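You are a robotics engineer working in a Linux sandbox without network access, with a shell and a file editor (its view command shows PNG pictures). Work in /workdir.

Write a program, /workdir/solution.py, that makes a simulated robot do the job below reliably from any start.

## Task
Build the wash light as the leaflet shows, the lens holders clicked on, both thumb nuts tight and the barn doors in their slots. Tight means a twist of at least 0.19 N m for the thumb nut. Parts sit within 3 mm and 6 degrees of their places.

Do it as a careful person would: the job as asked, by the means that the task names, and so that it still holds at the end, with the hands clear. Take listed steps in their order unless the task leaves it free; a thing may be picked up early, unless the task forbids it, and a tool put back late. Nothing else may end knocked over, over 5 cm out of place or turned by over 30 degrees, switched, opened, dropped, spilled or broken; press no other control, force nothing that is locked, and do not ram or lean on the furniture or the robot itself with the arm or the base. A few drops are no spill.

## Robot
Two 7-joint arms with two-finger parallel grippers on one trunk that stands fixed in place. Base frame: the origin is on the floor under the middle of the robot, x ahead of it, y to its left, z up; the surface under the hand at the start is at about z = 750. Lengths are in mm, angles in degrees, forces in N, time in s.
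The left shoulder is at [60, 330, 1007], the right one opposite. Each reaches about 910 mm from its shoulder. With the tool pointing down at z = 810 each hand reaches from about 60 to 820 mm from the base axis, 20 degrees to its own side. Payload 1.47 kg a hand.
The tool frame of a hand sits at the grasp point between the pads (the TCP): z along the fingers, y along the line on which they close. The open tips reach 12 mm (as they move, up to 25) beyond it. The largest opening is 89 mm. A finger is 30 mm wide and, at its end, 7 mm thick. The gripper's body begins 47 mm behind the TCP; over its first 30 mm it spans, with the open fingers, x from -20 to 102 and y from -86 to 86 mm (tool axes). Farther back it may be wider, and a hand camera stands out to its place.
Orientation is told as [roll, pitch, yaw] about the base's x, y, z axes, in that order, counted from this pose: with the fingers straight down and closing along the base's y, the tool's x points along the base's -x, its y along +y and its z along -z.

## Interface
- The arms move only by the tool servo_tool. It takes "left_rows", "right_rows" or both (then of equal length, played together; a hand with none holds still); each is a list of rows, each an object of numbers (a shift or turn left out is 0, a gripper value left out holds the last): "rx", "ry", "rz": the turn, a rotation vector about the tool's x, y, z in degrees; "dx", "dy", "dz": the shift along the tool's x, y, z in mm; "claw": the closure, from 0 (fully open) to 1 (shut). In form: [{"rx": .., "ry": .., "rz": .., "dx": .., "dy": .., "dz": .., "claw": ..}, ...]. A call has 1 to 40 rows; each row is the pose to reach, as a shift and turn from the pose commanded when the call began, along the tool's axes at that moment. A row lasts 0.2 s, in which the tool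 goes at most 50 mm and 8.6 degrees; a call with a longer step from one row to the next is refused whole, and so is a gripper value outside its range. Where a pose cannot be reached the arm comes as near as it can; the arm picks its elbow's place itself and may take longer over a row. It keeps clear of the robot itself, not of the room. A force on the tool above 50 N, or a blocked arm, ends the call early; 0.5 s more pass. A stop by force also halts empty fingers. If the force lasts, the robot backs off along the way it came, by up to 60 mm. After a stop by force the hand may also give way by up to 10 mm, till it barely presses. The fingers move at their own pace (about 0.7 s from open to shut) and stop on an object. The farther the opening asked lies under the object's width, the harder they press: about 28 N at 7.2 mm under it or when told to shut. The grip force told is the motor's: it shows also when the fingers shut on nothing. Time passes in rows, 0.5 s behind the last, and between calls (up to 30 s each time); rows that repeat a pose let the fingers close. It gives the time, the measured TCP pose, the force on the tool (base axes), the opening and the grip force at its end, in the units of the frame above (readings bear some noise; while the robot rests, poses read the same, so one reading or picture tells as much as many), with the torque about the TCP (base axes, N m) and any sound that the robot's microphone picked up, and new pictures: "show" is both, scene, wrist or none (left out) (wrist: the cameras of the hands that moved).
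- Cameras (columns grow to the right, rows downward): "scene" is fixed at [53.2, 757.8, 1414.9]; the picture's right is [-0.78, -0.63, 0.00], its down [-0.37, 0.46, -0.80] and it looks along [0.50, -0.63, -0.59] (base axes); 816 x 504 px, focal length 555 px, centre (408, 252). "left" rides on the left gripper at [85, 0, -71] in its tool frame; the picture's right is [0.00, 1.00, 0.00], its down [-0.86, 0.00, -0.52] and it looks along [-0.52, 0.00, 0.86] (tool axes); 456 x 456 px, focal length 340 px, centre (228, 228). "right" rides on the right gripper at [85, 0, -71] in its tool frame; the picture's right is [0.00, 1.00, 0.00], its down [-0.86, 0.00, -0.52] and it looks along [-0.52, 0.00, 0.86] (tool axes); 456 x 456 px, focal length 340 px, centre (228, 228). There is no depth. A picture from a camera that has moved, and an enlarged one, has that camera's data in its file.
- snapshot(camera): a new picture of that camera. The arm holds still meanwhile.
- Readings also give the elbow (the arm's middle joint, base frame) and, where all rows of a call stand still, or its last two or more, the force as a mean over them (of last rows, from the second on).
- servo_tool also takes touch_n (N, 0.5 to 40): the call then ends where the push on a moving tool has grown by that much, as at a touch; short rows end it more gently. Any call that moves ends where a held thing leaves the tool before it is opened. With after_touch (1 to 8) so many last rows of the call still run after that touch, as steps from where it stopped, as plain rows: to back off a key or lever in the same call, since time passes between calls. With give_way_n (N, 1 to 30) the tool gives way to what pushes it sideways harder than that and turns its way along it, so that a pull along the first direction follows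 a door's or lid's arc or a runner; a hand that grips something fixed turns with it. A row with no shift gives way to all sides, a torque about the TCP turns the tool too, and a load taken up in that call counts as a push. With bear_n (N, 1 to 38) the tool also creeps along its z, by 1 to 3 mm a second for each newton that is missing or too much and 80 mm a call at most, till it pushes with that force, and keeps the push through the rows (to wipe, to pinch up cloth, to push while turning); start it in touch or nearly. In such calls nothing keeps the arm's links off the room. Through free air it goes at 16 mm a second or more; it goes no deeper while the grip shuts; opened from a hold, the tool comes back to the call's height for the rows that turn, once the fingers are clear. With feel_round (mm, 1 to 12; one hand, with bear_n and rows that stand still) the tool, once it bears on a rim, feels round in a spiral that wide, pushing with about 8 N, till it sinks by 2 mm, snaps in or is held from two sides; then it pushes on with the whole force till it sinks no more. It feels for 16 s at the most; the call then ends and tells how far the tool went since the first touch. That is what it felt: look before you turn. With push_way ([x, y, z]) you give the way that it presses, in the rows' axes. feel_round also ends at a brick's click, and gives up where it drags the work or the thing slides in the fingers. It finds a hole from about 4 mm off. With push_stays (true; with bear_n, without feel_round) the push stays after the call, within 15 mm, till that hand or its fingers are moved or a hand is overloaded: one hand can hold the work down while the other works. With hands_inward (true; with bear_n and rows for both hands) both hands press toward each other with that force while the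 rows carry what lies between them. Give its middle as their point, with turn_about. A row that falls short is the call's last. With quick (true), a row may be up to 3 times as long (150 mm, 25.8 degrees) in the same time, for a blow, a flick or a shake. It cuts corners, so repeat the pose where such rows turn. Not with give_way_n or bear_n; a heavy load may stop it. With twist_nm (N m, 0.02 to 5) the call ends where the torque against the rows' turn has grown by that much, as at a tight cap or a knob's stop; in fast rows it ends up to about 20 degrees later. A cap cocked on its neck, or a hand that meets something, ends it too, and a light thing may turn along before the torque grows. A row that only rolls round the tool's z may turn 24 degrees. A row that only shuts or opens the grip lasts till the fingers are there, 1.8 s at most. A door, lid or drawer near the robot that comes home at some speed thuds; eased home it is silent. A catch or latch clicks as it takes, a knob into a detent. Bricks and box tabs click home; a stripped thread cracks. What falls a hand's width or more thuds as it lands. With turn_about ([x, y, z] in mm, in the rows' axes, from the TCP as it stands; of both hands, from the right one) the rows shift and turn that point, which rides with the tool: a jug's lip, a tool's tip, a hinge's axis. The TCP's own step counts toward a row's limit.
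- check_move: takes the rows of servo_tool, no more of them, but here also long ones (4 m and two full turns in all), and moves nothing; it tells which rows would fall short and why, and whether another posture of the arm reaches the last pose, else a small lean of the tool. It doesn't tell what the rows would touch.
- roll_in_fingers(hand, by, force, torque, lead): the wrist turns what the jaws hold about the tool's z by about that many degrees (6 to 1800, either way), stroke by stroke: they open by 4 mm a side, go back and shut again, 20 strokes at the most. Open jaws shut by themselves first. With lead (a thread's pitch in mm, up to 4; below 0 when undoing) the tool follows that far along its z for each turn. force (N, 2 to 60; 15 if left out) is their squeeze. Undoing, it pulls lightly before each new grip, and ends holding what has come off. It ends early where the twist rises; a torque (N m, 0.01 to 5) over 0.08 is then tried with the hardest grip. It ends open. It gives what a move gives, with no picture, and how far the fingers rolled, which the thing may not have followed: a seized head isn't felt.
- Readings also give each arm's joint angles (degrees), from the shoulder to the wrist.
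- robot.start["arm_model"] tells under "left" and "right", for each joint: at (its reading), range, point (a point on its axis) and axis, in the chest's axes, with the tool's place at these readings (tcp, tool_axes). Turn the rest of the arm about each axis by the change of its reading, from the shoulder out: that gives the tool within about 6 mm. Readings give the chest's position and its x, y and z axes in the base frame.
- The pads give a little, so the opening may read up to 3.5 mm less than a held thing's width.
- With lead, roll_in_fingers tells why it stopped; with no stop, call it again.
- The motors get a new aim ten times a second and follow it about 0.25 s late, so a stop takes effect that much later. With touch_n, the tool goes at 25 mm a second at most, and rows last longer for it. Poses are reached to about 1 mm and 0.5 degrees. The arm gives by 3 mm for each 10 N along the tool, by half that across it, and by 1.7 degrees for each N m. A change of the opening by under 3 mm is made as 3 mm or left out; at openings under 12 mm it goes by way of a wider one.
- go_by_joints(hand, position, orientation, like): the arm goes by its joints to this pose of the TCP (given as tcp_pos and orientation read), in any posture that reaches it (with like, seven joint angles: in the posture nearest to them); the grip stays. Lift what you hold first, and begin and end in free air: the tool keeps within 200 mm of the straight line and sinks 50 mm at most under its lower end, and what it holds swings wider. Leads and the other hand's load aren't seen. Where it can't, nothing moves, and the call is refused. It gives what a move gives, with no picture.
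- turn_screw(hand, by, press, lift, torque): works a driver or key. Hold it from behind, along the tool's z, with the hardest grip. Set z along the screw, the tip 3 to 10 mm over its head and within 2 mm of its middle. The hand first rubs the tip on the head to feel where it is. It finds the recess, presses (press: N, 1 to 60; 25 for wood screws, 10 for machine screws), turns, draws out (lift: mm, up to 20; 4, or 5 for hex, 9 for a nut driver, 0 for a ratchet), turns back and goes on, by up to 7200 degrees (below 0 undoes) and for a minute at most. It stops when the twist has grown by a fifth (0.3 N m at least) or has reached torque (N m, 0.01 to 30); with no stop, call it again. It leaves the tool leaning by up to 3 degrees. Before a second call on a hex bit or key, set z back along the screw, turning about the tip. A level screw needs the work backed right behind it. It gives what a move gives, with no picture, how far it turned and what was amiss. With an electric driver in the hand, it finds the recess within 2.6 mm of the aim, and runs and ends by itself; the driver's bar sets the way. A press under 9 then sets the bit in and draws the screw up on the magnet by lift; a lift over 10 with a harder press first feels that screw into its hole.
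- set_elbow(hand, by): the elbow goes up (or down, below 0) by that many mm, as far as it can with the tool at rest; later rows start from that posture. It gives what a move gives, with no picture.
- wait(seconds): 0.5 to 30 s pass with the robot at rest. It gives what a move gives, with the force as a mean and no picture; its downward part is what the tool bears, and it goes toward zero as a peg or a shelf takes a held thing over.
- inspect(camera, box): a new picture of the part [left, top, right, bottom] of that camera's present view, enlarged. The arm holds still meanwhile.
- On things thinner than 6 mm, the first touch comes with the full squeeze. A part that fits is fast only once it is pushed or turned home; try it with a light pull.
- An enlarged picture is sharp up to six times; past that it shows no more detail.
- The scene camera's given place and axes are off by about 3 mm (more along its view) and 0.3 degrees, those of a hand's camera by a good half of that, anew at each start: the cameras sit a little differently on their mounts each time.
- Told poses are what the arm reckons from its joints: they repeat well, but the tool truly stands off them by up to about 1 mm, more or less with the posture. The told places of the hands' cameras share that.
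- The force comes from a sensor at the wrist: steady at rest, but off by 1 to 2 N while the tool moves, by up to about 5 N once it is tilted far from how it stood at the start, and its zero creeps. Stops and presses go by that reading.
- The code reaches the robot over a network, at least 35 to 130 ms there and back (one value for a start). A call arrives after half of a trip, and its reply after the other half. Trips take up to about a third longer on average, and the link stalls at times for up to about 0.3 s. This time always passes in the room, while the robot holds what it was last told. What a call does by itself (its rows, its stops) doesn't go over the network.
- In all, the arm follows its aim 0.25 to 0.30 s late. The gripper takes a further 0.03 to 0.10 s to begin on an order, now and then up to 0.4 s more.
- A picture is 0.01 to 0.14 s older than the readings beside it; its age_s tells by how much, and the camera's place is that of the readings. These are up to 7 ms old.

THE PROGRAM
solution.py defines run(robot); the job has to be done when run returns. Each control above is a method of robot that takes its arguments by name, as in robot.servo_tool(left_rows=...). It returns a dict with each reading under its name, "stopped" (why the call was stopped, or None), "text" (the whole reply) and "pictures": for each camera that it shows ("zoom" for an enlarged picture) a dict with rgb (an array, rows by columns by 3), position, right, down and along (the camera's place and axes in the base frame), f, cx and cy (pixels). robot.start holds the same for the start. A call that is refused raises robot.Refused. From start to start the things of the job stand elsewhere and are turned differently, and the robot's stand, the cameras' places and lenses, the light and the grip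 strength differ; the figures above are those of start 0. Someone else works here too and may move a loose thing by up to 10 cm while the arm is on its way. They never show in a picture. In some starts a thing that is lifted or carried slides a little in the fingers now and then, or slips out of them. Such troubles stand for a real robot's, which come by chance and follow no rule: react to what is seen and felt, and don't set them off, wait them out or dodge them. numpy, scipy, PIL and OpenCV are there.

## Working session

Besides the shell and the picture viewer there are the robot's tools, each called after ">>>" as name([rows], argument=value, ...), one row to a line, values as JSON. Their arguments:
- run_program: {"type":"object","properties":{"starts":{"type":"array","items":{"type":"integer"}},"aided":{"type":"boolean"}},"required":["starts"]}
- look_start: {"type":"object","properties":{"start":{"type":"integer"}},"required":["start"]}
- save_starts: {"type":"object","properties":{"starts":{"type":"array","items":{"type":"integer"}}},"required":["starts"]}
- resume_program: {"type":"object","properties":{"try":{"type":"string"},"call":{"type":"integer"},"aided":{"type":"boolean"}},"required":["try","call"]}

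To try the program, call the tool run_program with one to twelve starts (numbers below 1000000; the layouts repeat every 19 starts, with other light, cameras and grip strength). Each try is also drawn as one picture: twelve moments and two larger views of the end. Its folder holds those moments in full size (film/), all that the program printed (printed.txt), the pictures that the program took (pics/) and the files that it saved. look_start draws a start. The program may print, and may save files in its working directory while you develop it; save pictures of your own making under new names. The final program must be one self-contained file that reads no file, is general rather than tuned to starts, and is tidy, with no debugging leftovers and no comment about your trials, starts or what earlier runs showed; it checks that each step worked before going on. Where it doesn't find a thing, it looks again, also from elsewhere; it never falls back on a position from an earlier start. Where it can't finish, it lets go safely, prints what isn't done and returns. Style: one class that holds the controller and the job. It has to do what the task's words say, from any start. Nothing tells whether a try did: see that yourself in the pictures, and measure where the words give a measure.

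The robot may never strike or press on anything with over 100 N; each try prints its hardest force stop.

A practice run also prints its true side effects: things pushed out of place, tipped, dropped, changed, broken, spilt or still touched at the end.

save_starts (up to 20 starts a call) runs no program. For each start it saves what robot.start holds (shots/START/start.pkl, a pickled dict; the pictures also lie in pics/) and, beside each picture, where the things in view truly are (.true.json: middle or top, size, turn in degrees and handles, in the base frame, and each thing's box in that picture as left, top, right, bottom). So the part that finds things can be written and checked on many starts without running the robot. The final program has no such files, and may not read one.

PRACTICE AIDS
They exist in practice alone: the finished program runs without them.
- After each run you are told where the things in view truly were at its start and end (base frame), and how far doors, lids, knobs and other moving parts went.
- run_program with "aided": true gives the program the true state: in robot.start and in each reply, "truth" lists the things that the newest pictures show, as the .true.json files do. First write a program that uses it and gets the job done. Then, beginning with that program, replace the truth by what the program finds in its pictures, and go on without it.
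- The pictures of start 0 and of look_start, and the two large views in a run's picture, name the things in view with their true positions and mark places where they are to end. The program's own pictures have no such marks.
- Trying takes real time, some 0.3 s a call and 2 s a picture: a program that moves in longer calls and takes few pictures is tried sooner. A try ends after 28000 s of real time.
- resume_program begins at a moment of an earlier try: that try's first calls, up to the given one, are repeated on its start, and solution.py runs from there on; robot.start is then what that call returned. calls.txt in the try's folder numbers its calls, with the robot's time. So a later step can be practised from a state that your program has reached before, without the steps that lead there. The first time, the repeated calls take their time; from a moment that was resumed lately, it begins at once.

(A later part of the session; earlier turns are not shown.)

>>> run_program(starts=[24,30,33,20], aided=true)

```text
start 24: the program ran to its end; ended at 1029 s after 335 calls; force stops 0; side effects: none; picture: runs/015_start24/film.png
truly, at the start (base frame, mm): wash light housing middle [673.0, -138.0, 800.0], turned -15.0 degrees; frosted lens middle [570.0, -285.0, 758.0], turned 35.0 degrees; frosted lens middle [447.0, -242.0, 758.0], turned 31.0 degrees; frosted lens middle [530.0, 95.0, 758.0], turned 158.0 degrees; frosted lens middle [493.0, -408.0, 758.0], turned 93.0 degrees; front cover middle [734.0, 256.0, 774.0], turned -88.0 degrees; cover spacer middle [483.0, 146.0, 765.0], turned -129.0 degrees; cover spacer middle [530.0, -4.0, 765.0], turned -138.0 degrees; long barn door middle [787.0, -371.0, 800.0], turned -117.0 degrees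; long barn door middle [752.0, -353.0, 800.0], turned -117.0 degrees; short barn door middle [715.0, -334.0, 800.0], turned -117.0 degrees; short barn door middle [679.0, -316.0, 800.0], turned -117.0 degrees; lens holder middle [544.0, 207.0, 760.0], turned -59.0 degrees; lens holder middle [475.0, -117.0, 760.0], turned 52.0 degrees; lens holder middle [770.0, 53.0, 760.0], turned 155.0 degrees; lens holder middle [624.0, 10.0, 760.0], turned -37.0 degrees
truly, at the end (base frame, mm): wash light housing middle [672.0, -138.0, 800.0], turned -14.0 degrees; frosted lens middle [691.0, -183.0, 827.0], turned -143.0 degrees; frosted lens middle [649.0, -113.0, 827.0], turned 122.0 degrees; frosted lens middle [705.0, -127.0, 827.0], turned -7.0 degrees; frosted lens middle [634.0, -169.0, 827.0], turned -177.0 degrees; front cover middle [670.0, -148.0, 829.0], turned 165.0 degrees; short barn door middle [587.0, -125.0, 875.0], turned 75.0 degrees; short barn door middle [753.0, -171.0, 875.0], turned 75.0 degrees; thumb nut middle [611.0, -133.0, 849.0], turned 9.0 degrees
.1, -0.1, 0.2] w 38.7 j [14 27  8 96 -5 57  2] fingers rolled: 232.0 strokes: 5 stopped: the twist at the wrist rose to the torque asked for
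  work [-0.08  0.14  0.12  0.  ] 0.99 486 [0.04 0.03 0.06 0.03]
  placed [-0.97 -0.61 -0.82  0.    0.  ] 0.8 59 [0.39 0.12 0.56 0.3  0.01]
mark 13 call 269 t 886.0
13 short barn door right [ 681. -318.] -16 0 0
  rack [ 0.1 -0.2 -0.3  0.2] 0.96 177
  rack [-0.2  0.1 -0.5  0.1] 0.98 173
  [274] grip [683.1, -312.5, 844.0] F [-1.8, 1.9, 0.6] w 1.9 j [  2  45   7  72 -19  74 -50] 
  work [-0.16 -0.4  -0.3  -0.03] 0.87 517 [0.04 0.06 0.1  0.04]
  [280] down -0.1 off [ 0.2 -0.4] [751.9, -176.5, 918.6] F [0.4, 0.3, 0.7] w 1.9 j [ 13  49  -9  56  22  71 106] 
  end -0.1
  placed [-0.82  0.9  -1.71  0.15  0.73] 0.83 166 [0.1  0.33 0.82 0.13 0.13]
mark 14 call 284 t 918.0
14 long barn door right [ 752. -354.] 8 0 180
  rack [ 0.8 -0.3 -0.6  0.1] 0.81 185
  rack [-0.3  0.3 -0.6 -0. ] 0.93 173
  [289] grip [750.6, -355.8, 844.8] F [-1.1, 0.2, 0.6] w 1.9 j [-12  51  13  64  -3  63 -66] 
  work [ 0.4   0.22 -0.11  0.05] 0.91 514 [0.05 0.04 0.1  0.04]
  [294] down 0.0 off [-0.2 -0.2] [682.9, -91.7, 919.7] F [-0.5, -0.5, 0.4] w 1.9 j [22 37  0 75 -5 62 39] 
  end 0.0
  placed [-0.27  0.06 -5.05  0.29  0.24] 0.72 200 [0.12 0.12 0.27 0.06 0.11]
mark 15 call 298 t 948.0
15 long barn door right [ 788. -372.] 16 0 180
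  rack [ 0.3 -1.3 -1.2 -0. ] 0.79 205
  rack [-3.8  2.9 -0.3  0.2] 0.97 152
Trying again: the fingers are not round it.
15 long barn door right [ 785. -370.] 16 0 180
  rack [ 0.1 -0.4 -0.6  0.3] 0.62 163
  rack [ 0.2  0.1 -0.6  0.1] 0.82 125
  [308] grip [783.6, -375.2, 844.2] F [1.6, -0.9, -0.4] w 1.9 j [-16  59  17  52   1  65 -72] 
  work [-0.32 -0.07 -0.53  0.02] 0.88 376 [0.06 0.05 0.13 0.05]
  [313] down 0.2 off [-0.4 -0.4] [650.2, -202.7, 918.9] F [-0.1, -0.5, 2.1] w 1.9 j [ 13  19   2 106 -13  42  38] 
  end 0.2
  placed [ 0.24  1.32 -2.18 -0.16  1.79] 0.74 203 [0.14 0.14 0.34 0.06 0.12]
mark 16 call 317 t 987.4
16 short barn door right [ 713. -335.] 0 180 180
  rack [-0.2  0.6 -0.9 -0.3] 0.8 275
  rack [ 0.  -0.2 -0.6 -0.1] 0.74 222
  [323] grip [713.7, -333.7, 844.6] F [1.1, -1.1, -0.2] w 1.9 j [ 11  44 -16  75  13  62 110] 
  work [-0.12  0.33 -0.32 -0.11] 0.91 418 [0.04 0.05 0.14 0.05]
  [329] down -0.2 off [ 0.3 -0.6] [587.9, -126.4, 919.1] F [-0.7, -0.3, 2.6] w 1.9 j [  8  21  15  98  -6  62 -50] 
  end -0.2
  placed [-0.72  0.78  0.44  0.08  1.33] 0.84 166 [0.21 0.12 0.49 0.16 0.15]
The wash light is built.

start 30: the program ran to its end; ended at 1650 s after 547 calls; force stops 0; side effects: none; picture: runs/015_start30/film.png
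truly, at the start (base frame, mm): wash light housing middle [632.0, -5.0, 800.0], turned -178.0 degrees; frosted lens middle [470.0, -357.0, 758.0], turned 148.0 degrees; frosted lens middle [578.0, -153.0, 758.0], turned 113.0 degrees; frosted lens middle [380.0, -313.0, 758.0], turned 69.0 degrees; frosted lens middle [440.0, -212.0, 758.0], turned 91.0 degrees; front cover middle [735.0, 399.0, 774.0], turned -17.0 degrees; cover spacer middle [444.0, 77.0, 765.0], turned 64.0 degrees; cover spacer middle [556.0, 213.0, 765.0], turned 158.0 degrees; long barn door middle [687.0, -237.0, 800.0], turned -86.0 degrees; long barn door middle [647.0, -241.0, 800.0], turned -86.0 degrees; short barn door middle [606.0, -244.0, 800.0], turned -86.0 degrees; short barn door middle [566.0, -247.0, 800.0], turned -86.0 degrees; lens holder middle [459.0, 318.0, 760.0], turned 6.0 degrees; lens holder middle [401.0, 159.0, 760.0], turned 35.0 degrees; lens holder middle [503.0, 409.0, 760.0], turned 179.0 degrees; lens holder middle [500.0, 112.0, 760.0], turned 1.0 degrees
truly, at the end (base frame, mm): wash light housing middle [607.0, 13.0, 800.0], turned -174.0 degrees; front cover middle [605.0, 24.0, 829.0], turned 6.0 degrees
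0
  rack [-0.8  0.7 -0.4 -0.3] 0.9 122
  rack [-0.   0.4 -0.3  0.1] 0.91 93
  [272] grip [565.7, -238.7, 843.5] F [-1.0, -0.2, 0.1] w 2.0 j [ 28  59  30  61 -12  46 -38] 
  work [ 0.   -0.29  0.24  0.  ] 0.88 459 [0.06 0.04 0.14 0.06]
  [278] down -0.6 off [-0.1  0.1] [689.4, 41.0, 918.1] F [-0.1, 0.1, 1.7] w 2.0 j [ -4  44  34  74  -2  56 -63] 
  end -0.6
  placed [-0.45 -1.44 -0.17  0.16 -1.2 ] 0.86 172 [0.14 0.1  0.42 0.12 0.11]
mark 14 call 282 t 936.8
14 long barn door right [ 647. -240.] 0 0 0
  rack [ 1.1 -0.6 -1.1  0.2] 0.97 221
  rack [ 0.   0.1 -0.7 -0.1] 0.96 177
  [288] grip [647.1, -240.7, 844.7] F [-1.6, 0.7, 1.3] w 2.0 j [-13  34  26  95 -17  56 -75] 
  work [ 0.51  0.73 -0.19 -0.06] 0.8 466 [0.06 0.05 0.1  0.04]
  [293] down 8.3 off [-0.1 -0.4] [598.8, 82.3, 927.8] F [-0.4, 1.0, 0.1] w 2.0 j [ 30  48  14  54 -11  79  36] 
  [294] bear 5 {'give_way_n': 1} [598.7, 82.0, 922.3] F [0.0, 1.2, -0.1] w 2.0 j [ 30  48  14  55 -11  78  36] 
  end 2.8
  placed [ 0.33  0.05 -4.47  0.13  1.45] 0.7 192 [0.17 0.13 0.37 0.06 0.11]
mark 15 call 298 t 975.9
15 long barn door right [ 688. -237.] 0 0 0
  rack [-3.3 -1.7 -0.6  1.2] 0.51 151
Trying again: the rack is not where it was.
  search door rack [ 628. -242.  750.]
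15 long barn door right [ 689. -238.] 0 0 0
  rack [-4.7 -0.2 -0.7 -0.1] 0.75 216
  rack [-0.4  0.2 -0.8 -0.1] 0.9 154
  [308] grip [683.8, -238.7, 843.8] F [2.7, 0.6, 0.9] w 2.0 j [-10  41  25  84 -18  60 -76] 
  work [-0.15 -0.67 -0.51  0.19] 0.79 407 [0.07 0.04 0.11 0.05]
  [313] down 0.0 off [ 0.2 -0.6] [610.0, -33.0, 918.3] F [0.1, 0.9, 1.5] w 2.0 j [19 34 14 79 -8 68 27] 
  end 0.0
  placed [ 0.38  1.42 -2.94 -0.11 -4.8 ] 0.73 201 [0.14 0.13 0.31 0.06 0.13]
mark 16 call 317 t 1017.7
16 short barn door right [ 604. -244.] 0 0 0
  rack [-1.1 -2.3 -0.  -0. ] 0.52 179
Trying again: the rack is not where it was.
  search door rack [ 624. -243.  750.]
Trying again: the door rack is not to be seen.
  search door rack [ 624. -243.  750.]
Trying again: the door rack is not to be seen.
  search door rack [ 624. -243.  750.]
Trying again: the door rack is not to be seen.
  search door rack [ 624. -243.  750.]
Trying again: the door rack is not to be seen.
  search door rack [ 624. -243.  750.]
Trying again: the door rack is not to be seen.
  search door rack [ 624. -243.  750.]
Trying again: the door rack is not to be seen.
  search door rack [ 624. -243.  750.]
Trying again: the door rack is not to be seen.
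Not done: short barn door not built in

start 33: the program ran to its end; ended at 1112 s after 408 calls; force stops 0; side effects: none; picture: runs/015_start33/film.png
truly, at the start (base frame, mm): wash light housing middle [645.0, 96.0, 800.0], turned -96.0 degrees; frosted lens middle [495.0, -35.0, 758.0], turned -44.0 degrees; frosted lens middle [529.0, -327.0, 758.0], turned -92.0 degrees; frosted lens middle [783.0, 9.0, 758.0], turned -131.0 degrees; frosted lens middle [742.0, -120.0, 758.0], turned -162.0 degrees; front cover middle [658.0, 399.0, 774.0], turned 106.0 degrees; cover spacer middle [535.0, 187.0, 765.0], turned -1.0 degrees; cover spacer middle [475.0, 231.0, 765.0], turned 107.0 degrees; long barn door middle [721.0, -240.0, 800.0], turned -90.0 degrees; long barn door middle [681.0, -240.0, 800.0], turned -90.0 degrees; short barn door middle [640.0, -240.0, 800.0], turned -90.0 degrees; short barn door middle [600.0, -240.0, 800.0], turned -90.0 degrees; lens holder middle [784.0, 275.0, 760.0], turned -91.0 degrees; lens holder middle [439.0, 94.0, 760.0], turned 114.0 degrees; lens holder middle [789.0, 177.0, 760.0], turned 109.0 degrees; lens holder middle [527.0, 382.0, 760.0], turned -31.0 degrees
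truly, at the end (base frame, mm): wash light housing middle [640.0, 101.0, 800.0], turned -93.0 degrees; frosted lens middle [660.0, 129.0, 827.0], turned -76.0 degrees; frosted lens middle [657.0, 71.0, 827.0], turned 70.0 degrees; frosted lens middle [599.0, 74.0, 827.0], turned -13.0 degrees; frosted lens middle [602.0, 131.0, 827.0], turned 150.0 degrees; front cover middle [658.0, 399.0, 774.0], turned 106.0 degrees; cover spacer middle [535.0, 188.0, 765.0], turned 0.0 degrees; cover spacer middle [632.0, 161.0, 821.0], turned -91.0 degrees; long barn door middle [721.0, -240.0, 800.0], turned -90.0 degrees; long barn door middle [681.0, -240.0, 800.0], turned -90.0 degrees; short barn door middle [640.0, -240.0, 800.0], turned -90.0 degrees; short barn door middle [600.0, -240.0, 800.0], turned -90.0 degrees; lens holder middle [602.0, 131.0, 816.0], turned -79.0 degrees; lens holder middle [660.0, 129.0, 816.0], turned -35.0 degrees; lens holder middle [599.0, 73.0, 816.0], turned 46.0 degrees; lens holder middle [657.0, 71.0, 816.0], turned 87.0 degrees
d': 6} [635.1, 160.0, 878.7] F [-14.3, 3.8, 12.7] w 15.6 j [  4  30  15  91  -9  59 -71] the left : [2.1, 0.1, -0.7]
  end 28.7
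  [368] bear 1.5 {'give_way_n': 1} [633.4, 160.3, 879.3] F [-0.9, 0.2, 1.4] w 15.6 j [  4  29  16  95  -9  56 -71] 
Trying again: it does not go in.
  [374] down -0.9 off [0.5 0.3] [534.0, 186.9, 793.5] F [-0.1, 0.5, 0.2] w 15.6 j [  -7   22   24  122  -14   39 -138] 
8 spacer left [534. 187.] 0 15 180
  spot [-0.1  0.1] 0.98 79
  spot [-0.3 -0.2] 0.83 67
  [381] grip [533.6, 187.3, 795.8] F [-0.6, 0.6, 0.3] w 15.6 j [  -8   22   25  122  -14   39 -138] 
  held [-0.69 -0.06 -0.68  0.07  0.    0.  ] 1.0 45
  work [-0.56  0.47 -0.13  0.11] 0.76 226 [0.05 0.08 0.14 0.07]
  [386] down 29.0 off [-0.2 -0.4] [634.3, 158.8, 880.0] F [-0.3, 0.8, 0.8] w 15.6 j [  4  30  16  91  -9  60 -71] 
  [387] bear 5 {'give_way_n': 1} [634.2, 158.9, 880.0] F [-1.1, 0.7, 4.2] w 15.6 j [  4  30  16  92  -9  59 -71] 
  [388] bear 8 {'feel_round': 3} [633.9, 160.7, 879.6] F [-0.6, -4.2, 10.1] w 15.6 j [  3  30  16  92  -8  60 -71] the left : [-0.2, 2.0, -0.3]
  [389] bear 8 {'feel_round': 6} [635.1, 160.8, 879.2] F [-4.7, -3.1, 9.1] w 15.6 j [  3  31  16  90  -9  60 -72] the left : [0.9, -0.2, -0.4]
  end 28.2
  [390] bear 1.5 {'give_way_n': 1} [634.1, 160.8, 879.2] F [-1.1, -1.3, 2.6] w 15.6 j [  3  30  16  92  -9  60 -72] 
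  held [ 0.99  0.09 -2.1  -0.03  0.   -0.  ] 0.93 40
  work [ 0.24  0.43 -0.17  0.14] 0.76 224 [0.05 0.08 0.14 0.07]
  [395] down 30.5 off [-0.6 -0.4] [634.4, 159.9, 879.4] F [-0.3, 0.4, 0.8] w 15.6 j [  4  30  16  92 -10  60 -71] 
  [396] bear 5 {'give_way_n': 1} [634.6, 159.9, 879.4] F [-1.4, -0.1, 4.5] w 15.6 j [  3  30  16  92 -10  59 -71] 
  [397] bear 8 {'feel_round': 3} [632.0, 161.1, 878.7] F [-1.1, -1.7, 7.9] w 15.6 j [  3  30  16  92  -9  60 -71] the left : [-2.5, 1.2, -0.4]
  [398] bear 8 {'feel_round': 6} [634.0, 160.2, 878.6] F [-13.0, 3.3, 11.8] w 15.6 j [  4  32  16  88  -9  63 -71] the left : [1.9, -1.0, -0.2]
  end 29.8
  [399] bear 1.5 {'give_way_n': 1} [632.6, 160.7, 878.7] F [-1.2, 0.3, 1.8] w 15.6 j [  3  30  17  92  -9  60 -71] 
Trying again: it does not go in.
  [405] down -0.1 off [ 0.1 -0.5] [534.0, 186.7, 792.9] F [-0.2, 0.4, 0.1] w 15.6 j [  -8   22   26  122  -15   39 -138] 
Not done: spacer not built in, spacer not built in, cover not built in, thumb nut not built in, thumb nut not built in, long barn door not built in, long barn door not built in, short barn door not built in, short barn door not built in

start 20: the program ran to its end; ended at 1032 s after 411 calls; force stops 0; side effects: none; picture: runs/015_start20/film.png
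truly, at the start (base frame, mm): wash light housing middle [421.0, 57.0, 800.0], turned -87.0 degrees; frosted lens middle [244.0, -38.0, 758.0], turned 17.0 degrees; frosted lens middle [267.0, -203.0, 758.0], turned -45.0 degrees; frosted lens middle [466.0, -87.0, 758.0], turned 100.0 degrees; frosted lens middle [351.0, -91.0, 758.0], turned 133.0 degrees; front cover middle [561.0, 381.0, 774.0], turned 1.0 degrees; cover spacer middle [323.0, 196.0, 765.0], turned -83.0 degrees; cover spacer middle [489.0, 226.0, 765.0], turned -146.0 degrees; long barn door middle [567.0, -247.0, 800.0], turned -93.0 degrees; long barn door middle [527.0, -245.0, 800.0], turned -93.0 degrees; short barn door middle [486.0, -243.0, 800.0], turned -93.0 degrees; short barn door middle [446.0, -240.0, 800.0], turned -93.0 degrees; lens holder middle [253.0, 87.0, 760.0], turned 163.0 degrees; lens holder middle [396.0, 314.0, 760.0], turned -171.0 degrees; lens holder middle [260.0, 303.0, 760.0], turned -57.0 degrees; lens holder middle [568.0, 106.0, 760.0], turned -85.0 degrees
truly, at the end (base frame, mm): wash light housing middle [420.0, 57.0, 800.0], turned -88.0 degrees; frosted lens middle [438.0, 87.0, 827.0], turned -116.0 degrees; frosted lens middle [381.0, 27.0, 827.0], turned 18.0 degrees; frosted lens middle [439.0, 29.0, 827.0], turned -93.0 degrees; front cover middle [561.0, 381.0, 774.0], turned 1.0 degrees; cover spacer middle [412.0, -3.0, 821.0], turned -158.0 degrees; long barn door middle [567.0, -247.0, 800.0], turned -93.0 degrees; long barn door middle [527.0, -245.0, 800.0], turned -93.0 degrees; short barn door middle [486.0, -243.0, 800.0], turned -93.0 degrees; short barn door middle [446.0, -240.0, 800.0], turned -93.0 degrees; lens holder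 middle [439.0, 29.0, 816.0], turned 15.0 degrees; thumb nut middle [538.0, -121.0, 760.0], turned 89.0 degrees
 3} [378.0, 86.7, 852.0] F [0.5, 0.2, 0.9] w 35.6 j [  0  -4  38 142   4  40 -53] the left : [-1.2, 0.7, 0.3] stopped in row 10 (left hand): it sank and bears again, or is held from two sides; 
  end 0.7
  placed [-0.32  0.6   0.14  0.   -0.  ] 0.79 67 [0.11 0.31 0.62 0.3  0.01]
mark 7 call 160 t 365.9
7 lens left [467. -85.] 8 105 0
  spot [-1.5 -1.3] 0.91 77
  spot [0.1 0.7] 1.0 85
  [165] grip [464.5, -84.1, 783.6] F [0.3, 0.2, -1.2] w 35.6 j [ 18  35  29 109 -21  35 -17] 
  held [ 0.53 -0.01 -0.66 -0.04  0.    0.  ] 0.87 69
  work [ 0.22 -0.7  -0.12  0.04] 0.89 259 [0.04 0.07 0.1  0.05]
  [171] down 5.4 off [-0.4  0.1] [439.5, 26.2, 856.6] F [-0.4, 0.7, 0.3] w 35.6 j [ 34  15   7 116  -9  55 139] 
  [172] bear 5 {'give_way_n': 1} [438.5, 26.9, 853.8] F [0.7, 0.1, -0.2] w 35.6 j [ 34  15   7 116  -9  55 139] 
  [173] bear 8 {'feel_round': 3} [438.4, 26.5, 851.2] F [-0.1, 0.0, 8.2] w 35.6 j [ 34  15   7 117  -9  53 138] the left : [-0.7, 0.3, 0.0]
  end -0.1
  [174] bear 1.5 {'give_way_n': 1} [438.4, 27.0, 851.3] F [0.0, 0.8, 2.6] w 35.6 j [ 34  15   7 117  -8  53 139] 
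  placed [-0.5   0.2  -0.87 -0.   -0.  ] 0.78 66 [0.09 0.26 0.64 0.3  0.01]
mark 8 call 177 t 412.3
8 spacer left [488. 225.] 0 270 345
  spot [0.1 0.9] 1.0 80
  spot [0.2 0.1] 0.86 69
  [182] grip [489.2, 225.7, 795.4] F [0.5, 0.2, -0.1] w 16.1 j [ 17  12  -4 135   1  34 103] 
  held [-0.9  -0.51  0.82  0.02  0.   -0.  ] 0.93 53
  work [ 0.07  0.45 -0.24  0.07] 0.85 252 [0.05 0.08 0.14 0.07]
  [187] down 12.4 off [ 0.3 -0.5] [411.3, -3.1, 864.4] F [-0.3, 0.1, 0.1] w 16.1 j [ 33  10  11 123  -3  47 122] 
  end 12.4
  placed [ 0.57 -0.1  -0.49 -0.   -0.  ] 0.46 37 [0.19 0.51 0.99 0.3  0.01]
Trying again: it is not in its place.
  search spacer [411.  -3. 806.]
Trying again: the spacer is not to be seen.
  search spacer [411.  -3. 806.]
Trying again: the spacer is not to be seen.
  search spacer [411.  -3. 806.]
Trying again: the spacer is not to be seen.
  search spacer [411.  -3. 806.]
Trying again: the spacer is not to be seen.
  search spacer [411.  -3. 806.]
Trying again: the spacer is not to be seen.
  search spacer [411.  -3. 806.]
Trying again: the spacer is not to be seen.
  search spacer [411.  -3. 806.]
Trying again: the spacer is not to be seen.
Not done: spacer not built in, spacer not built in, cover not built in, thumb nut not built in, thumb nut not built in, long barn door not built in, long barn door not built in, short barn door not built in, short barn door not built in
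```

```bash
cd /workdir; ls; ls runs | tail -20; wc -l src/*.py
```

```text
build.py
dev0.py
dev1.py
dev2.py
dev_tail.py
e1.py
geo1.py
geo2.py
geo3.py
geo4.py
geo5.py
geo6.py
lg.py
mont.py
montage.py
off.py
pics
runs
shots
solution.py
src
start0
t1.py
t2.py
t3.py
t4.py
t5.py
t6.py
t7.py
vt.py
009_start27
009_start28
009_start29
009_start31
009_start32
009_start33
010_start19
010_start27
011_start19
011_start27
012_start19
013_start19
014_start19
014_start20
014_start22
014_start27
015_start20
015_start24
015_start30
015_start33
   18 src/a_head.py
   56 src/a_poses.py
  125 src/b0.py
  179 src/c_vision.py
   95 src/d_find.py
  168 src/e_hand.py
  380 src/f_robot.py
  359 src/g_job.py
 1380 total
```

```bash
cd /workdir; cat src/a_head.py src/a_poses.py src/b0.py src/c_vision.py
```

```text
"""Build the wash light: lens holders, lenses, spacers, cover, thumb nuts, barn doors.

Every part is found in the hand cameras' pictures and measured by fitting the outline of a
small model to the edges in them. A part in the fingers and the place it goes to are measured
in the same picture, and the last millimetres are made by touch.

Lengths are mm, angles degrees, poses 4 x 4 matrices in the base frame. A part's own frame
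has its origin under the middle of its foot.
"""
import contextlib
import itertools
from types import SimpleNamespace

import cv2
import numpy as np
from scipy import ndimage
from scipy.spatial.transform import Rotation


# ---------------------------------------------------------------- poses and pictures

def pose(xyz=(0, 0, 0), yaw=0.0, pitch=0.0, roll=0.0):
    frame = np.eye(4)
    frame[:3, :3] = Rotation.from_euler("xyz", [roll, pitch, yaw], degrees=True).as_matrix()
    frame[:3, 3] = xyz
    return frame


def inverse(frame):
    return np.linalg.inv(frame)


def apply(frame, points):
    return np.asarray(points, float) @ frame[:3, :3].T + frame[:3, 3]


def shifted(frame, xyz):
    return pose(xyz) @ frame


def heading(frame):
    """The turn of a frame about the vertical, taken from its y axis."""
    return np.degrees(np.arctan2(-frame[0, 1], frame[1, 1]))


def slant(frame):
    return np.degrees(np.arccos(np.clip(frame[2, 2], -1, 1)))


def wrap(angle, period=360.0):
    return (angle + period / 2) % period - period / 2


def apart(a, b):
    """Level distance between two points."""
    return float(np.hypot(a[0] - b[0], a[1] - b[1]))


def camera_of(picture):
    camera = np.eye(4)
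    camera[:3] = np.stack([picture[key] for key in ("right", "down", "along", "position")], 1)
    return camera


def project(view, points):
    """Pixel (column, row) and depth of points of the base frame."""
    local = apply(inverse(view.camera), points)
    depth = np.maximum(local[..., 2], 1e-3)
    return local[..., :2] / depth[..., None] * view.f + view.centre, depth


def sample(image, pixels, blend=cv2.INTER_LINEAR):
    grid = np.clip(pixels - 0.5, -9999, 9999).astype(np.float32)
    return cv2.remap(image, grid[..., 0], grid[..., 1], blend, borderMode=cv2.BORDER_CONSTANT)


# ---------------------------------------------------------------- models of the parts

def piece(form, a, b, low, high, at, bevel, tone, flare=0.0):
    """One solid of a model. Its tone is 1 if it is lighter than what lies behind it, -1 if
    darker, 0 if either, and None if its outline is of no use for measuring."""
    return SimpleNamespace(form=form, a=a, b=b, low=low, high=high, x=at[0], y=at[1],
                           bevel=bevel, tone=tone, flare=flare)


def disc(radius, low, high, at=(0, 0), bevel=0.0, tone=0):
    return piece("disc", radius, radius, low, high, at, bevel, tone)


def hole(radius, low, high, at=(0, 0), bevel=0.0, tone=0):
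    return piece("hole", radius, radius, low, high, at, bevel, tone)


def block(half_x, half_y, low, high, at=(0, 0), bevel=0.0, tone=0, flare=0.0):
    """A box; its half length grows by flare from its foot to its top."""
    return piece("block", half_x, half_y, low, high, at, bevel, tone, flare)


def raised(model, frame):
    """A model shifted to a frame's origin."""
    x, y, z = frame[:3, 3]
    return [piece(p.form, p.a, p.b, p.low + z, p.high + z, (p.x + x, p.y + y), p.bevel, p.tone) for p in model]


def ring(radius, count=12, at=(0, 0)):
    angle = np.arange(count) * 2 * np.pi / count
    return radius * np.c_[np.cos(angle), np.sin(angle)] + at


def grid(xs, ys):
    return np.array(list(itertools.product(xs, ys)), float)


def border(half_x, half_y):
    return np.vstack([grid((-half_x, half_x), np.linspace(-0.8, 0.8, 4) * half_y),
                      grid(np.linspace(-0.8, 0.8, 5) * half_x, (-half_y, half_y))])


def door(name, half_foot, half_top):
    plate = block(half_foot, 1, 16, 72, tone=-1, flare=half_top - half_foot)
    return SimpleNamespace(name=name, model=[plate, block(half_foot, 2.5, 11.5, 16.5, tone=None),
                                             block(20, 2, 0, 11.5, tone=-1)],
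                           solid=[block(max(half_foot, half_top), 3, 0, 72)],
                           width=2.0, tips=56.0, opening=20, entry=11.0, entered=4.0, stop=0.0,
                           turns=HALF_TURN, symmetry=HALF_TURN)


def is_door(kind):
    return kind is SHORT_DOOR or kind is LONG_DOOR


LEDS = grid((-29, 29), (-29, 29))
STUDS = grid((-60, 60), (0,))
SOCKETS = [(0, -58, 0), (0, 58, 0), (-86, 0, 90), (86, 0, 90)]
BOARD, STUD_TOP, PLATE, SOCKET_TOP, RACK_FLOOR = 56.0, 101.0, 34.0, 45.0, 14.0
COVER_FOOT, THREAD = 55.0, 3.5
ANY_TURN, HALF_TURN = tuple(range(0, 360, 15)), (0, 180)

# A kind of thing has a model for measuring, a solid for keeping clear of it and a pattern for
# finding it: (colour, height, points in plan). A part also has the width and the height above
# its foot at which the fingertips take it, and the opening with which they come.
HOUSING = SimpleNamespace(
    name="housing",
    model=[block(80, 54, BOARD - 0.8, BOARD, tone=1)] + [disc(5.4, 60.7, 60.7, at) for at in LEDS]
    + [disc(3, BOARD, STUD_TOP, at, tone=None) for at in STUDS],
    solid=[block(87, 66, 0, BOARD), block(94, 42, 0, 43, (0, 42)), block(105, 18, 0, 48)]
    + [disc(4, 0, STUD_TOP, at) for at in STUDS],
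    pattern=[("pale", BOARD, np.vstack([border(74, 49), grid((-8, 8), (-8, 8))])),
             ("dim", BOARD - 1, border(84, 58)), ("bare", 30, border(120, 104))])
COVER = SimpleNamespace(
    name="cover", width=20.0, tips=PLATE + 2.5, opening=40, entry=15.0, entered=3.0, stop=0.0,
    turns=ANY_TURN, symmetry=HALF_TURN,
    model=[block(93, 65, 0, PLATE, tone=None), block(93, 65, PLATE, PLATE), disc(10, PLATE, 48, bevel=0.8, tone=-1)]
    + [block(*((6, 24) if turn else (24, 6)), PLATE, SOCKET_TOP, (x, y), tone=-1) for x, y, turn in SOCKETS]
    + [hole(15.45, PLATE - 1.5, PLATE, at) for at in LEDS] + [hole(3.4, PLATE - 1.5, PLATE, at) for at in STUDS],
    solid=[block(93, 65, 0, PLATE), disc(10, 0, 48)]
    + [block(*((6, 24) if turn else (24, 6)), 0, SOCKET_TOP, (x, y)) for x, y, turn in SOCKETS],
    pattern=[("grey", PLATE, np.vstack([grid((-80, -55, 55, 80), (-55, -38, 38, 55)), grid((0,), (-30, 30))])),
             ("dark", SOCKET_TOP - 3, np.vstack([grid((-86, 86), (-15, 0, 15)), grid((-15, 0, 15), (-58, 58))])),
             ("bare", PLATE / 2, border(110, 82))])
RACK = SimpleNamespace(
    name="door rack",
    model=[block(45, 80, 0, RACK_FLOOR, bevel=1.2)], solid=[block(45, 80, 0, 25)],
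    pattern=[("brown", RACK_FLOOR, grid((-38, -15, 15, 38), (-74, -42, 0))),
             ("dark", 70, grid((-65, -50, 50, 65), (20, 60))), ("dark", 70, grid((-20, 0, 20), (-60, -20, 20, 60))),
             ("bare", 10, np.vstack([grid((-35, 0, 35), (-94,)), grid((-60, 60), (-75, -50))]))])
HOLDER = SimpleNamespace(
    name="lens holder", width=35.5, tips=6.5, opening=54, entry=5.0, entered=2.5, stop=0.0,
    turns=ANY_TURN, symmetry=ANY_TURN,
    model=[disc(18, 0, 20, bevel=0.5, tone=-1)], solid=[disc(18, 0, 20)],
    pattern=[("dark", 18, np.vstack([ring(15), ring(11, 6)])), ("bare", 12, ring(27, 16))])
LENS = SimpleNamespace(
    name="lens", width=36.0, tips=8.8, opening=54, entry=7.5, entered=2.2, stop=0.0,
    turns=ANY_TURN, symmetry=ANY_TURN,
    model=[disc(13.8, 0, 6), disc(18, 6, 16, bevel=0.6)], solid=[disc(18, 0, 17)],
    pattern=[("pale", 14, np.vstack([ring(14), ring(6, 4)])), ("bare", 11, ring(25, 16))])
SPACER = SimpleNamespace(
    name="spacer", width=16.0, tips=20.0, opening=36, entry=45.0, entered=25.0, stop=12.0,
    turns=ANY_TURN, symmetry=ANY_TURN,
    model=[disc(8, 0, 30, bevel=0.5), hole(3.4, 0, 30, bevel=1, tone=1)], solid=[disc(8, 0, 30)],
    pattern=[("grey", 27, ring(6, 8)), ("bare", 24, ring(15, 16))])
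NUT = SimpleNamespace(
    name="thumb nut", width=25.3, tips=10.0, opening=44, entry=12.0, entered=6.5, stop=THREAD,
    turns=ANY_TURN, symmetry=ANY_TURN,
    model=[disc(9, 0, 8), disc(12.2, 8, 20), hole(3.5, 0, 20, tone=1)], solid=[disc(13, 0, 20)],
    pattern=[("brass", 18, np.vstack([ring(9.5, 8), ring(6, 4)])), ("bare", 14, ring(19, 16))])
SHORT_DOOR, LONG_DOOR = door("short barn door", 46.3, 31), door("long barn door", 74.3, 79)
RACKED = [(SHORT_DOOR, -60), (SHORT_DOOR, -20), (LONG_DOOR, 20), (LONG_DOOR, 60)]


YOKE = np.c_[grid(range(-60, 61, 10), (83,)), [32.0] * 13]

# The leaflet's steps: which kind of part goes where in the housing's frame.
STEPS = [[(HOLDER, pose((*at, BOARD))) for at in LEDS],
         [(LENS, pose((*at, BOARD + 12.5))) for at in LEDS],
         [(SPACER, pose((*at, BOARD))) for at in STUDS],
         [(COVER, pose((0, 0, COVER_FOOT)))],
         [(NUT, pose((*at, COVER_FOOT + PLATE))) for at in STUDS],
         [(SHORT_DOOR if turn else LONG_DOOR, pose((x, y, COVER_FOOT + PLATE), turn)) for x, y, turn in SOCKETS]]


# ---------------------------------------------------------------- fitting models to edges

def widening(piece, z):
    return 1 + piece.flare / piece.a * (z - piece.low) / max(piece.high - piece.low, 1)


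def filled(model, points, margin=-0.3):
    """Which points (in the model's frame) lie in its material, grown by the margin."""
    inside = np.zeros(points.shape[:-1], bool)
    for piece in model:
        x, y, z = points[..., 0] - piece.x, points[..., 1] - piece.y, points[..., 2]
        if piece.form == "hole":
            inside &= ~((x * x + y * y < (piece.a - margin) ** 2) & (z > piece.low - 1) & (z < piece.high + 1))
            continue
        grow = margin - piece.bevel / 2
        level = (z > piece.low - grow) & (z < piece.high + grow)
        if piece.form == "disc":
            inside |= level & (x * x + y * y < (piece.a + grow) ** 2)
        else:
            inside |= level & (abs(x) < piece.a * widening(piece, z) + grow) & (abs(y) < piece.b + grow)
    return inside


def perimeter(piece, gap):
    """Points round a piece's plan, and the level normals that point out of the material."""
    if piece.form == "block":
        points, normals = [], []
        for nx, ny in ((1, 0), (0, 1), (-1, 0), (0, -1)):
            out, along = (piece.a, piece.b) if nx else (piece.b, piece.a)
            count = max(2, int(2 * along / gap))
            run = (np.arange(count) + 0.5) / count * 2 * along - along
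            points.append(np.c_[nx * out - ny * run, ny * out + nx * run])
            normals.append(np.tile([nx, ny], (count, 1)))
        return np.vstack(points) + [piece.x, piece.y], np.vstack(normals).astype(float)
    angle = np.linspace(0, 2 * np.pi, max(20, int(2 * np.pi * piece.a / gap)), endpoint=False)
    radial = np.c_[np.cos(angle), np.sin(angle)]
    return radial * piece.a + [piece.x, piece.y], -radial if piece.form == "hole" else radial


def upright_edges(piece, eye):
    """Where the walls of a piece turn away from the eye: (point, normal) in plan."""
    middle = np.array([piece.x, piece.y])
    to_eye = eye[:2] - middle
    if piece.form == "disc" and np.hypot(*to_eye) > piece.a + 3:
        base, spread = np.arctan2(to_eye[1], to_eye[0]), np.arccos(piece.a / np.hypot(*to_eye))
        normals = [np.array([np.cos(a), np.sin(a)]) for a in (base - spread, base + spread)]
        return [(middle + piece.a * n, n) for n in normals]
    if piece.form == "block":
        corners = [np.array(s) * [piece.a, piece.b] for s in itertools.product((1, -1), repeat=2)]
        return [(middle + c, np.sign(c)) for c in corners if np.prod((to_eye - c) * np.sign(c)) < 0]
    return []


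def outline(model, eye, gap):
    """Points on the model's silhouette: rows of place, tangent, outward normal and tone."""
    rows = [np.zeros((0, 10))]
    for piece in (p for p in model if p.tone is not None):
        plan, normal = perimeter(piece, gap)
        zero, bevel = np.zeros((len(plan), 1)), piece.bevel
        profile = [(bevel, piece.low, -90, -45), (0, piece.low + bevel, -45, 0),
                   (0, piece.high - bevel, 0, 45), (bevel, piece.high, 45, 90)]
        for inset, z, *slopes in profile[2:] if piece.form == "hole" else profile:
            place = np.c_[(plan - inset * normal) * [widening(piece, z), 1], zero + z]
            faces = [np.c_[normal * np.cos(s), zero + np.sin(s)] for s in np.radians(slopes)]
            seen = [np.sum(face * (eye - place), 1) > 0 for face in faces]
            row = np.c_[place, -normal[:, 1], normal[:, 0], zero, faces[0] + faces[1], zero + piece.tone]
            rows.append(row[seen[0] != seen[1]])
        for (x, y), out in upright_edges(piece, eye):
            for z in np.arange(piece.low + bevel + 1, piece.high - bevel - 0.9, gap):
                here, above = x * widening(piece, z), x * widening(piece, z + 1)
                rows.append([[here, y, z, above - here, 0, 1, *out, 0, piece.tone]])
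    return np.vstack(rows)


def edge_profiles(model, frame, view, blockers, reach, gap):
    """The visible outline points and, across each, how strong an edge the picture has."""
    eye = apply(inverse(frame), view.camera[:3, 3])
    rows = outline(model, eye, gap)
    pixels, depth = project(view, apply(frame, rows[:, :3]))
    keep = sample(view.open, pixels[None])[0] > 0.99 if len(rows) else np.zeros(0, bool)
    rows, pixels, depth = rows[keep], pixels[keep], depth[keep]
    way = eye - rows[:, :3]
    way /= np.linalg.norm(way, axis=1, keepdims=True)
    sight = rows[:, None, :3] + way[:, None] * np.arange(1, 120, 1.3)[:, None]
    hidden = filled(model, sight).any(1)
    for other, other_frame in blockers:
        hidden |= filled(other, apply(inverse(other_frame) @ frame, sight), 0.5).any(1)
    tangent = project(view, apply(frame, rows[:, :3] + 0.1 * rows[:, 3:6]))[0] - pixels
    outward = project(view, apply(frame, rows[:, :3] + 0.1 * rows[:, 6:9]))[0] - pixels
    length = np.linalg.norm(tangent, axis=1)
    keep = ~hidden & (length * depth / view.f > 0.02)
    if keep.sum() < 3:
        return None
    rows, pixels, scale = rows[keep], pixels[keep], view.f / depth[keep]
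    tangent = tangent[keep] / length[keep, None]
    normal = tangent[:, ::-1] * [1, -1]
    normal *= np.where(np.sum(normal * outward[keep], 1) < 0, -1, 1)[:, None]
    span = int(2 * min(reach * np.median(scale), 70)) + 8
    across = pixels[:, None] + normal[:, None] * (np.arange(-span, span + 1) / 2)[:, None]
    colour = sum(sample(view.smooth, across + side * tangent[:, None]) for side in (-1, 0, 1)) / 3
    slope = ndimage.gaussian_filter1d(colour, 1.3, axis=1, order=1) * 2
    strength = np.linalg.norm(slope, axis=2)
    strength[slope.sum(2) * rows[:, 9:] > 0] = 0
    strength[sample(view.open, across) < 0.5] = 0
    contrast = strength / (2.5 + 0.03 * np.linalg.norm(colour, axis=2))
    return SimpleNamespace(points=rows[:, :3], pixels=pixels, normal=normal, scale=scale,
                           strength=strength, contrast=contrast, span=span)


def edge_peaks(found):
    """Offsets (pixels) of the edges across each outline point, and their weights."""
    before, here, after = found.strength[:, :-2], found.strength[:, 1:-1], found.strength[:, 2:]
    peak = (here > before) & (here >= after) & (found.contrast[:, 1:-1] > 1)
    fine = 0.5 * (before - after) / np.minimum(before - 2 * here + after, -1e-6)
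    offset = (np.arange(1, 2 * found.span) - found.span + np.clip(fine, -0.5, 0.5)) / 2
    return offset, peak * np.minimum(found.contrast[:, 1:-1], 8)


def coarse_step(sets, spread):
    """The change of the parameters that lays the most outline points on edges."""
    rng = np.random.default_rng(0)
    best = np.zeros((1, len(spread)))
    for width, blur, count in ((1.0, 1.6, 2500), (0.3, 0.8, 1200), (0.1, 0.4, 600)):
        tries = best[rng.integers(len(best), size=count)] + rng.normal(size=(count, len(spread))) * spread * width
        tries = np.vstack([best, tries])
        score = np.zeros(len(tries))
        for found in sets:
            merit = np.clip(found.contrast - 0.6, 0, 2.5)
            size = max(1, int(2 * blur * np.median(found.scale)))
            merit = ndimage.uniform_filter1d(ndimage.maximum_filter1d(merit, size, axis=1), size + 1, axis=1)
            some = np.arange(0, len(merit), 1 + len(merit) // 250)
            index = np.clip(np.rint(2 * tries @ found.slope[some].T).astype(int) + found.span, 0, 2 * found.span)
            score += merit[some, index].mean(1) * len(merit)
        score *= 1 - 0.01 * np.sum((tries / spread) ** 2, 1)
        best = tries[np.argsort(-score)[:12]]
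    return best[0]


def fit(model, views, place, spread, blockers=(), reach=8.0, gap=1.5):
    """Fit the parameters x of place(x, view), a pose of the model, to the views.

    x is expected to be zero within spread. The result's support is the share of the visible
    outline that lies on an edge, and its error the uncertainty that is left of x.
    """
    spread = np.array(spread, float)
    x = np.zeros(len(spread))
    result = SimpleNamespace(x=x, frame=place(x, views[0]), support=0.0, count=0, error=spread)
    for coarse, width in ((True, reach), (False, 2.5), (False, 1.5)):
        sets = []
        for view in views:
            frame = place(x, view)
            found = edge_profiles(model, frame, view, blockers, width, gap)
            if found:
                moved = [project(view, apply(place(x + 0.01 * e, view), found.points))[0] for e in np.eye(len(x))]
                found.slope = np.stack([np.sum((m - found.pixels) * found.normal, 1) * 100 for m in moved], 1)
                found.offset, found.weight = edge_peaks(found)
                sets.append(found)
        if not sets:
            return result
        step = coarse_step(sets, spread) if coarse else np.zeros(len(x))
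        for tolerance in (0.8, 0.6, 0.45, 0.35, 0.3):
            matrix, vector = np.diag(spread ** -2.0), -(x + step) / spread ** 2
            hits = []
            for found in sets:
                miss = found.offset - (found.slope @ step)[:, None]
                allowed = np.maximum(tolerance * found.scale, 2.0 * tolerance)[:, None]
                weight = found.weight * np.exp(-0.5 * (miss / allowed) ** 2)
                chosen = np.arange(len(miss)), weight.argmax(1)
                hits.append((weight[chosen] > 0) & (abs(miss[chosen]) < 1.6 * allowed[:, 0]))
                trust = np.minimum(found.weight[chosen], 3) / 3 * np.exp(-0.5 * (miss[chosen] / allowed[:, 0]) ** 2)
                matrix = matrix + (found.slope.T * trust) @ found.slope
                vector = vector + (found.slope.T * trust) @ miss[chosen]
            step = step + np.linalg.solve(matrix, vector)
        x = x + step
    hits = np.concatenate(hits)
    return SimpleNamespace(x=x, frame=place(x, views[0]), support=float(hits.mean()), count=int(hits.sum()),
                           error=np.sqrt(np.diag(np.linalg.inv(matrix))))
```

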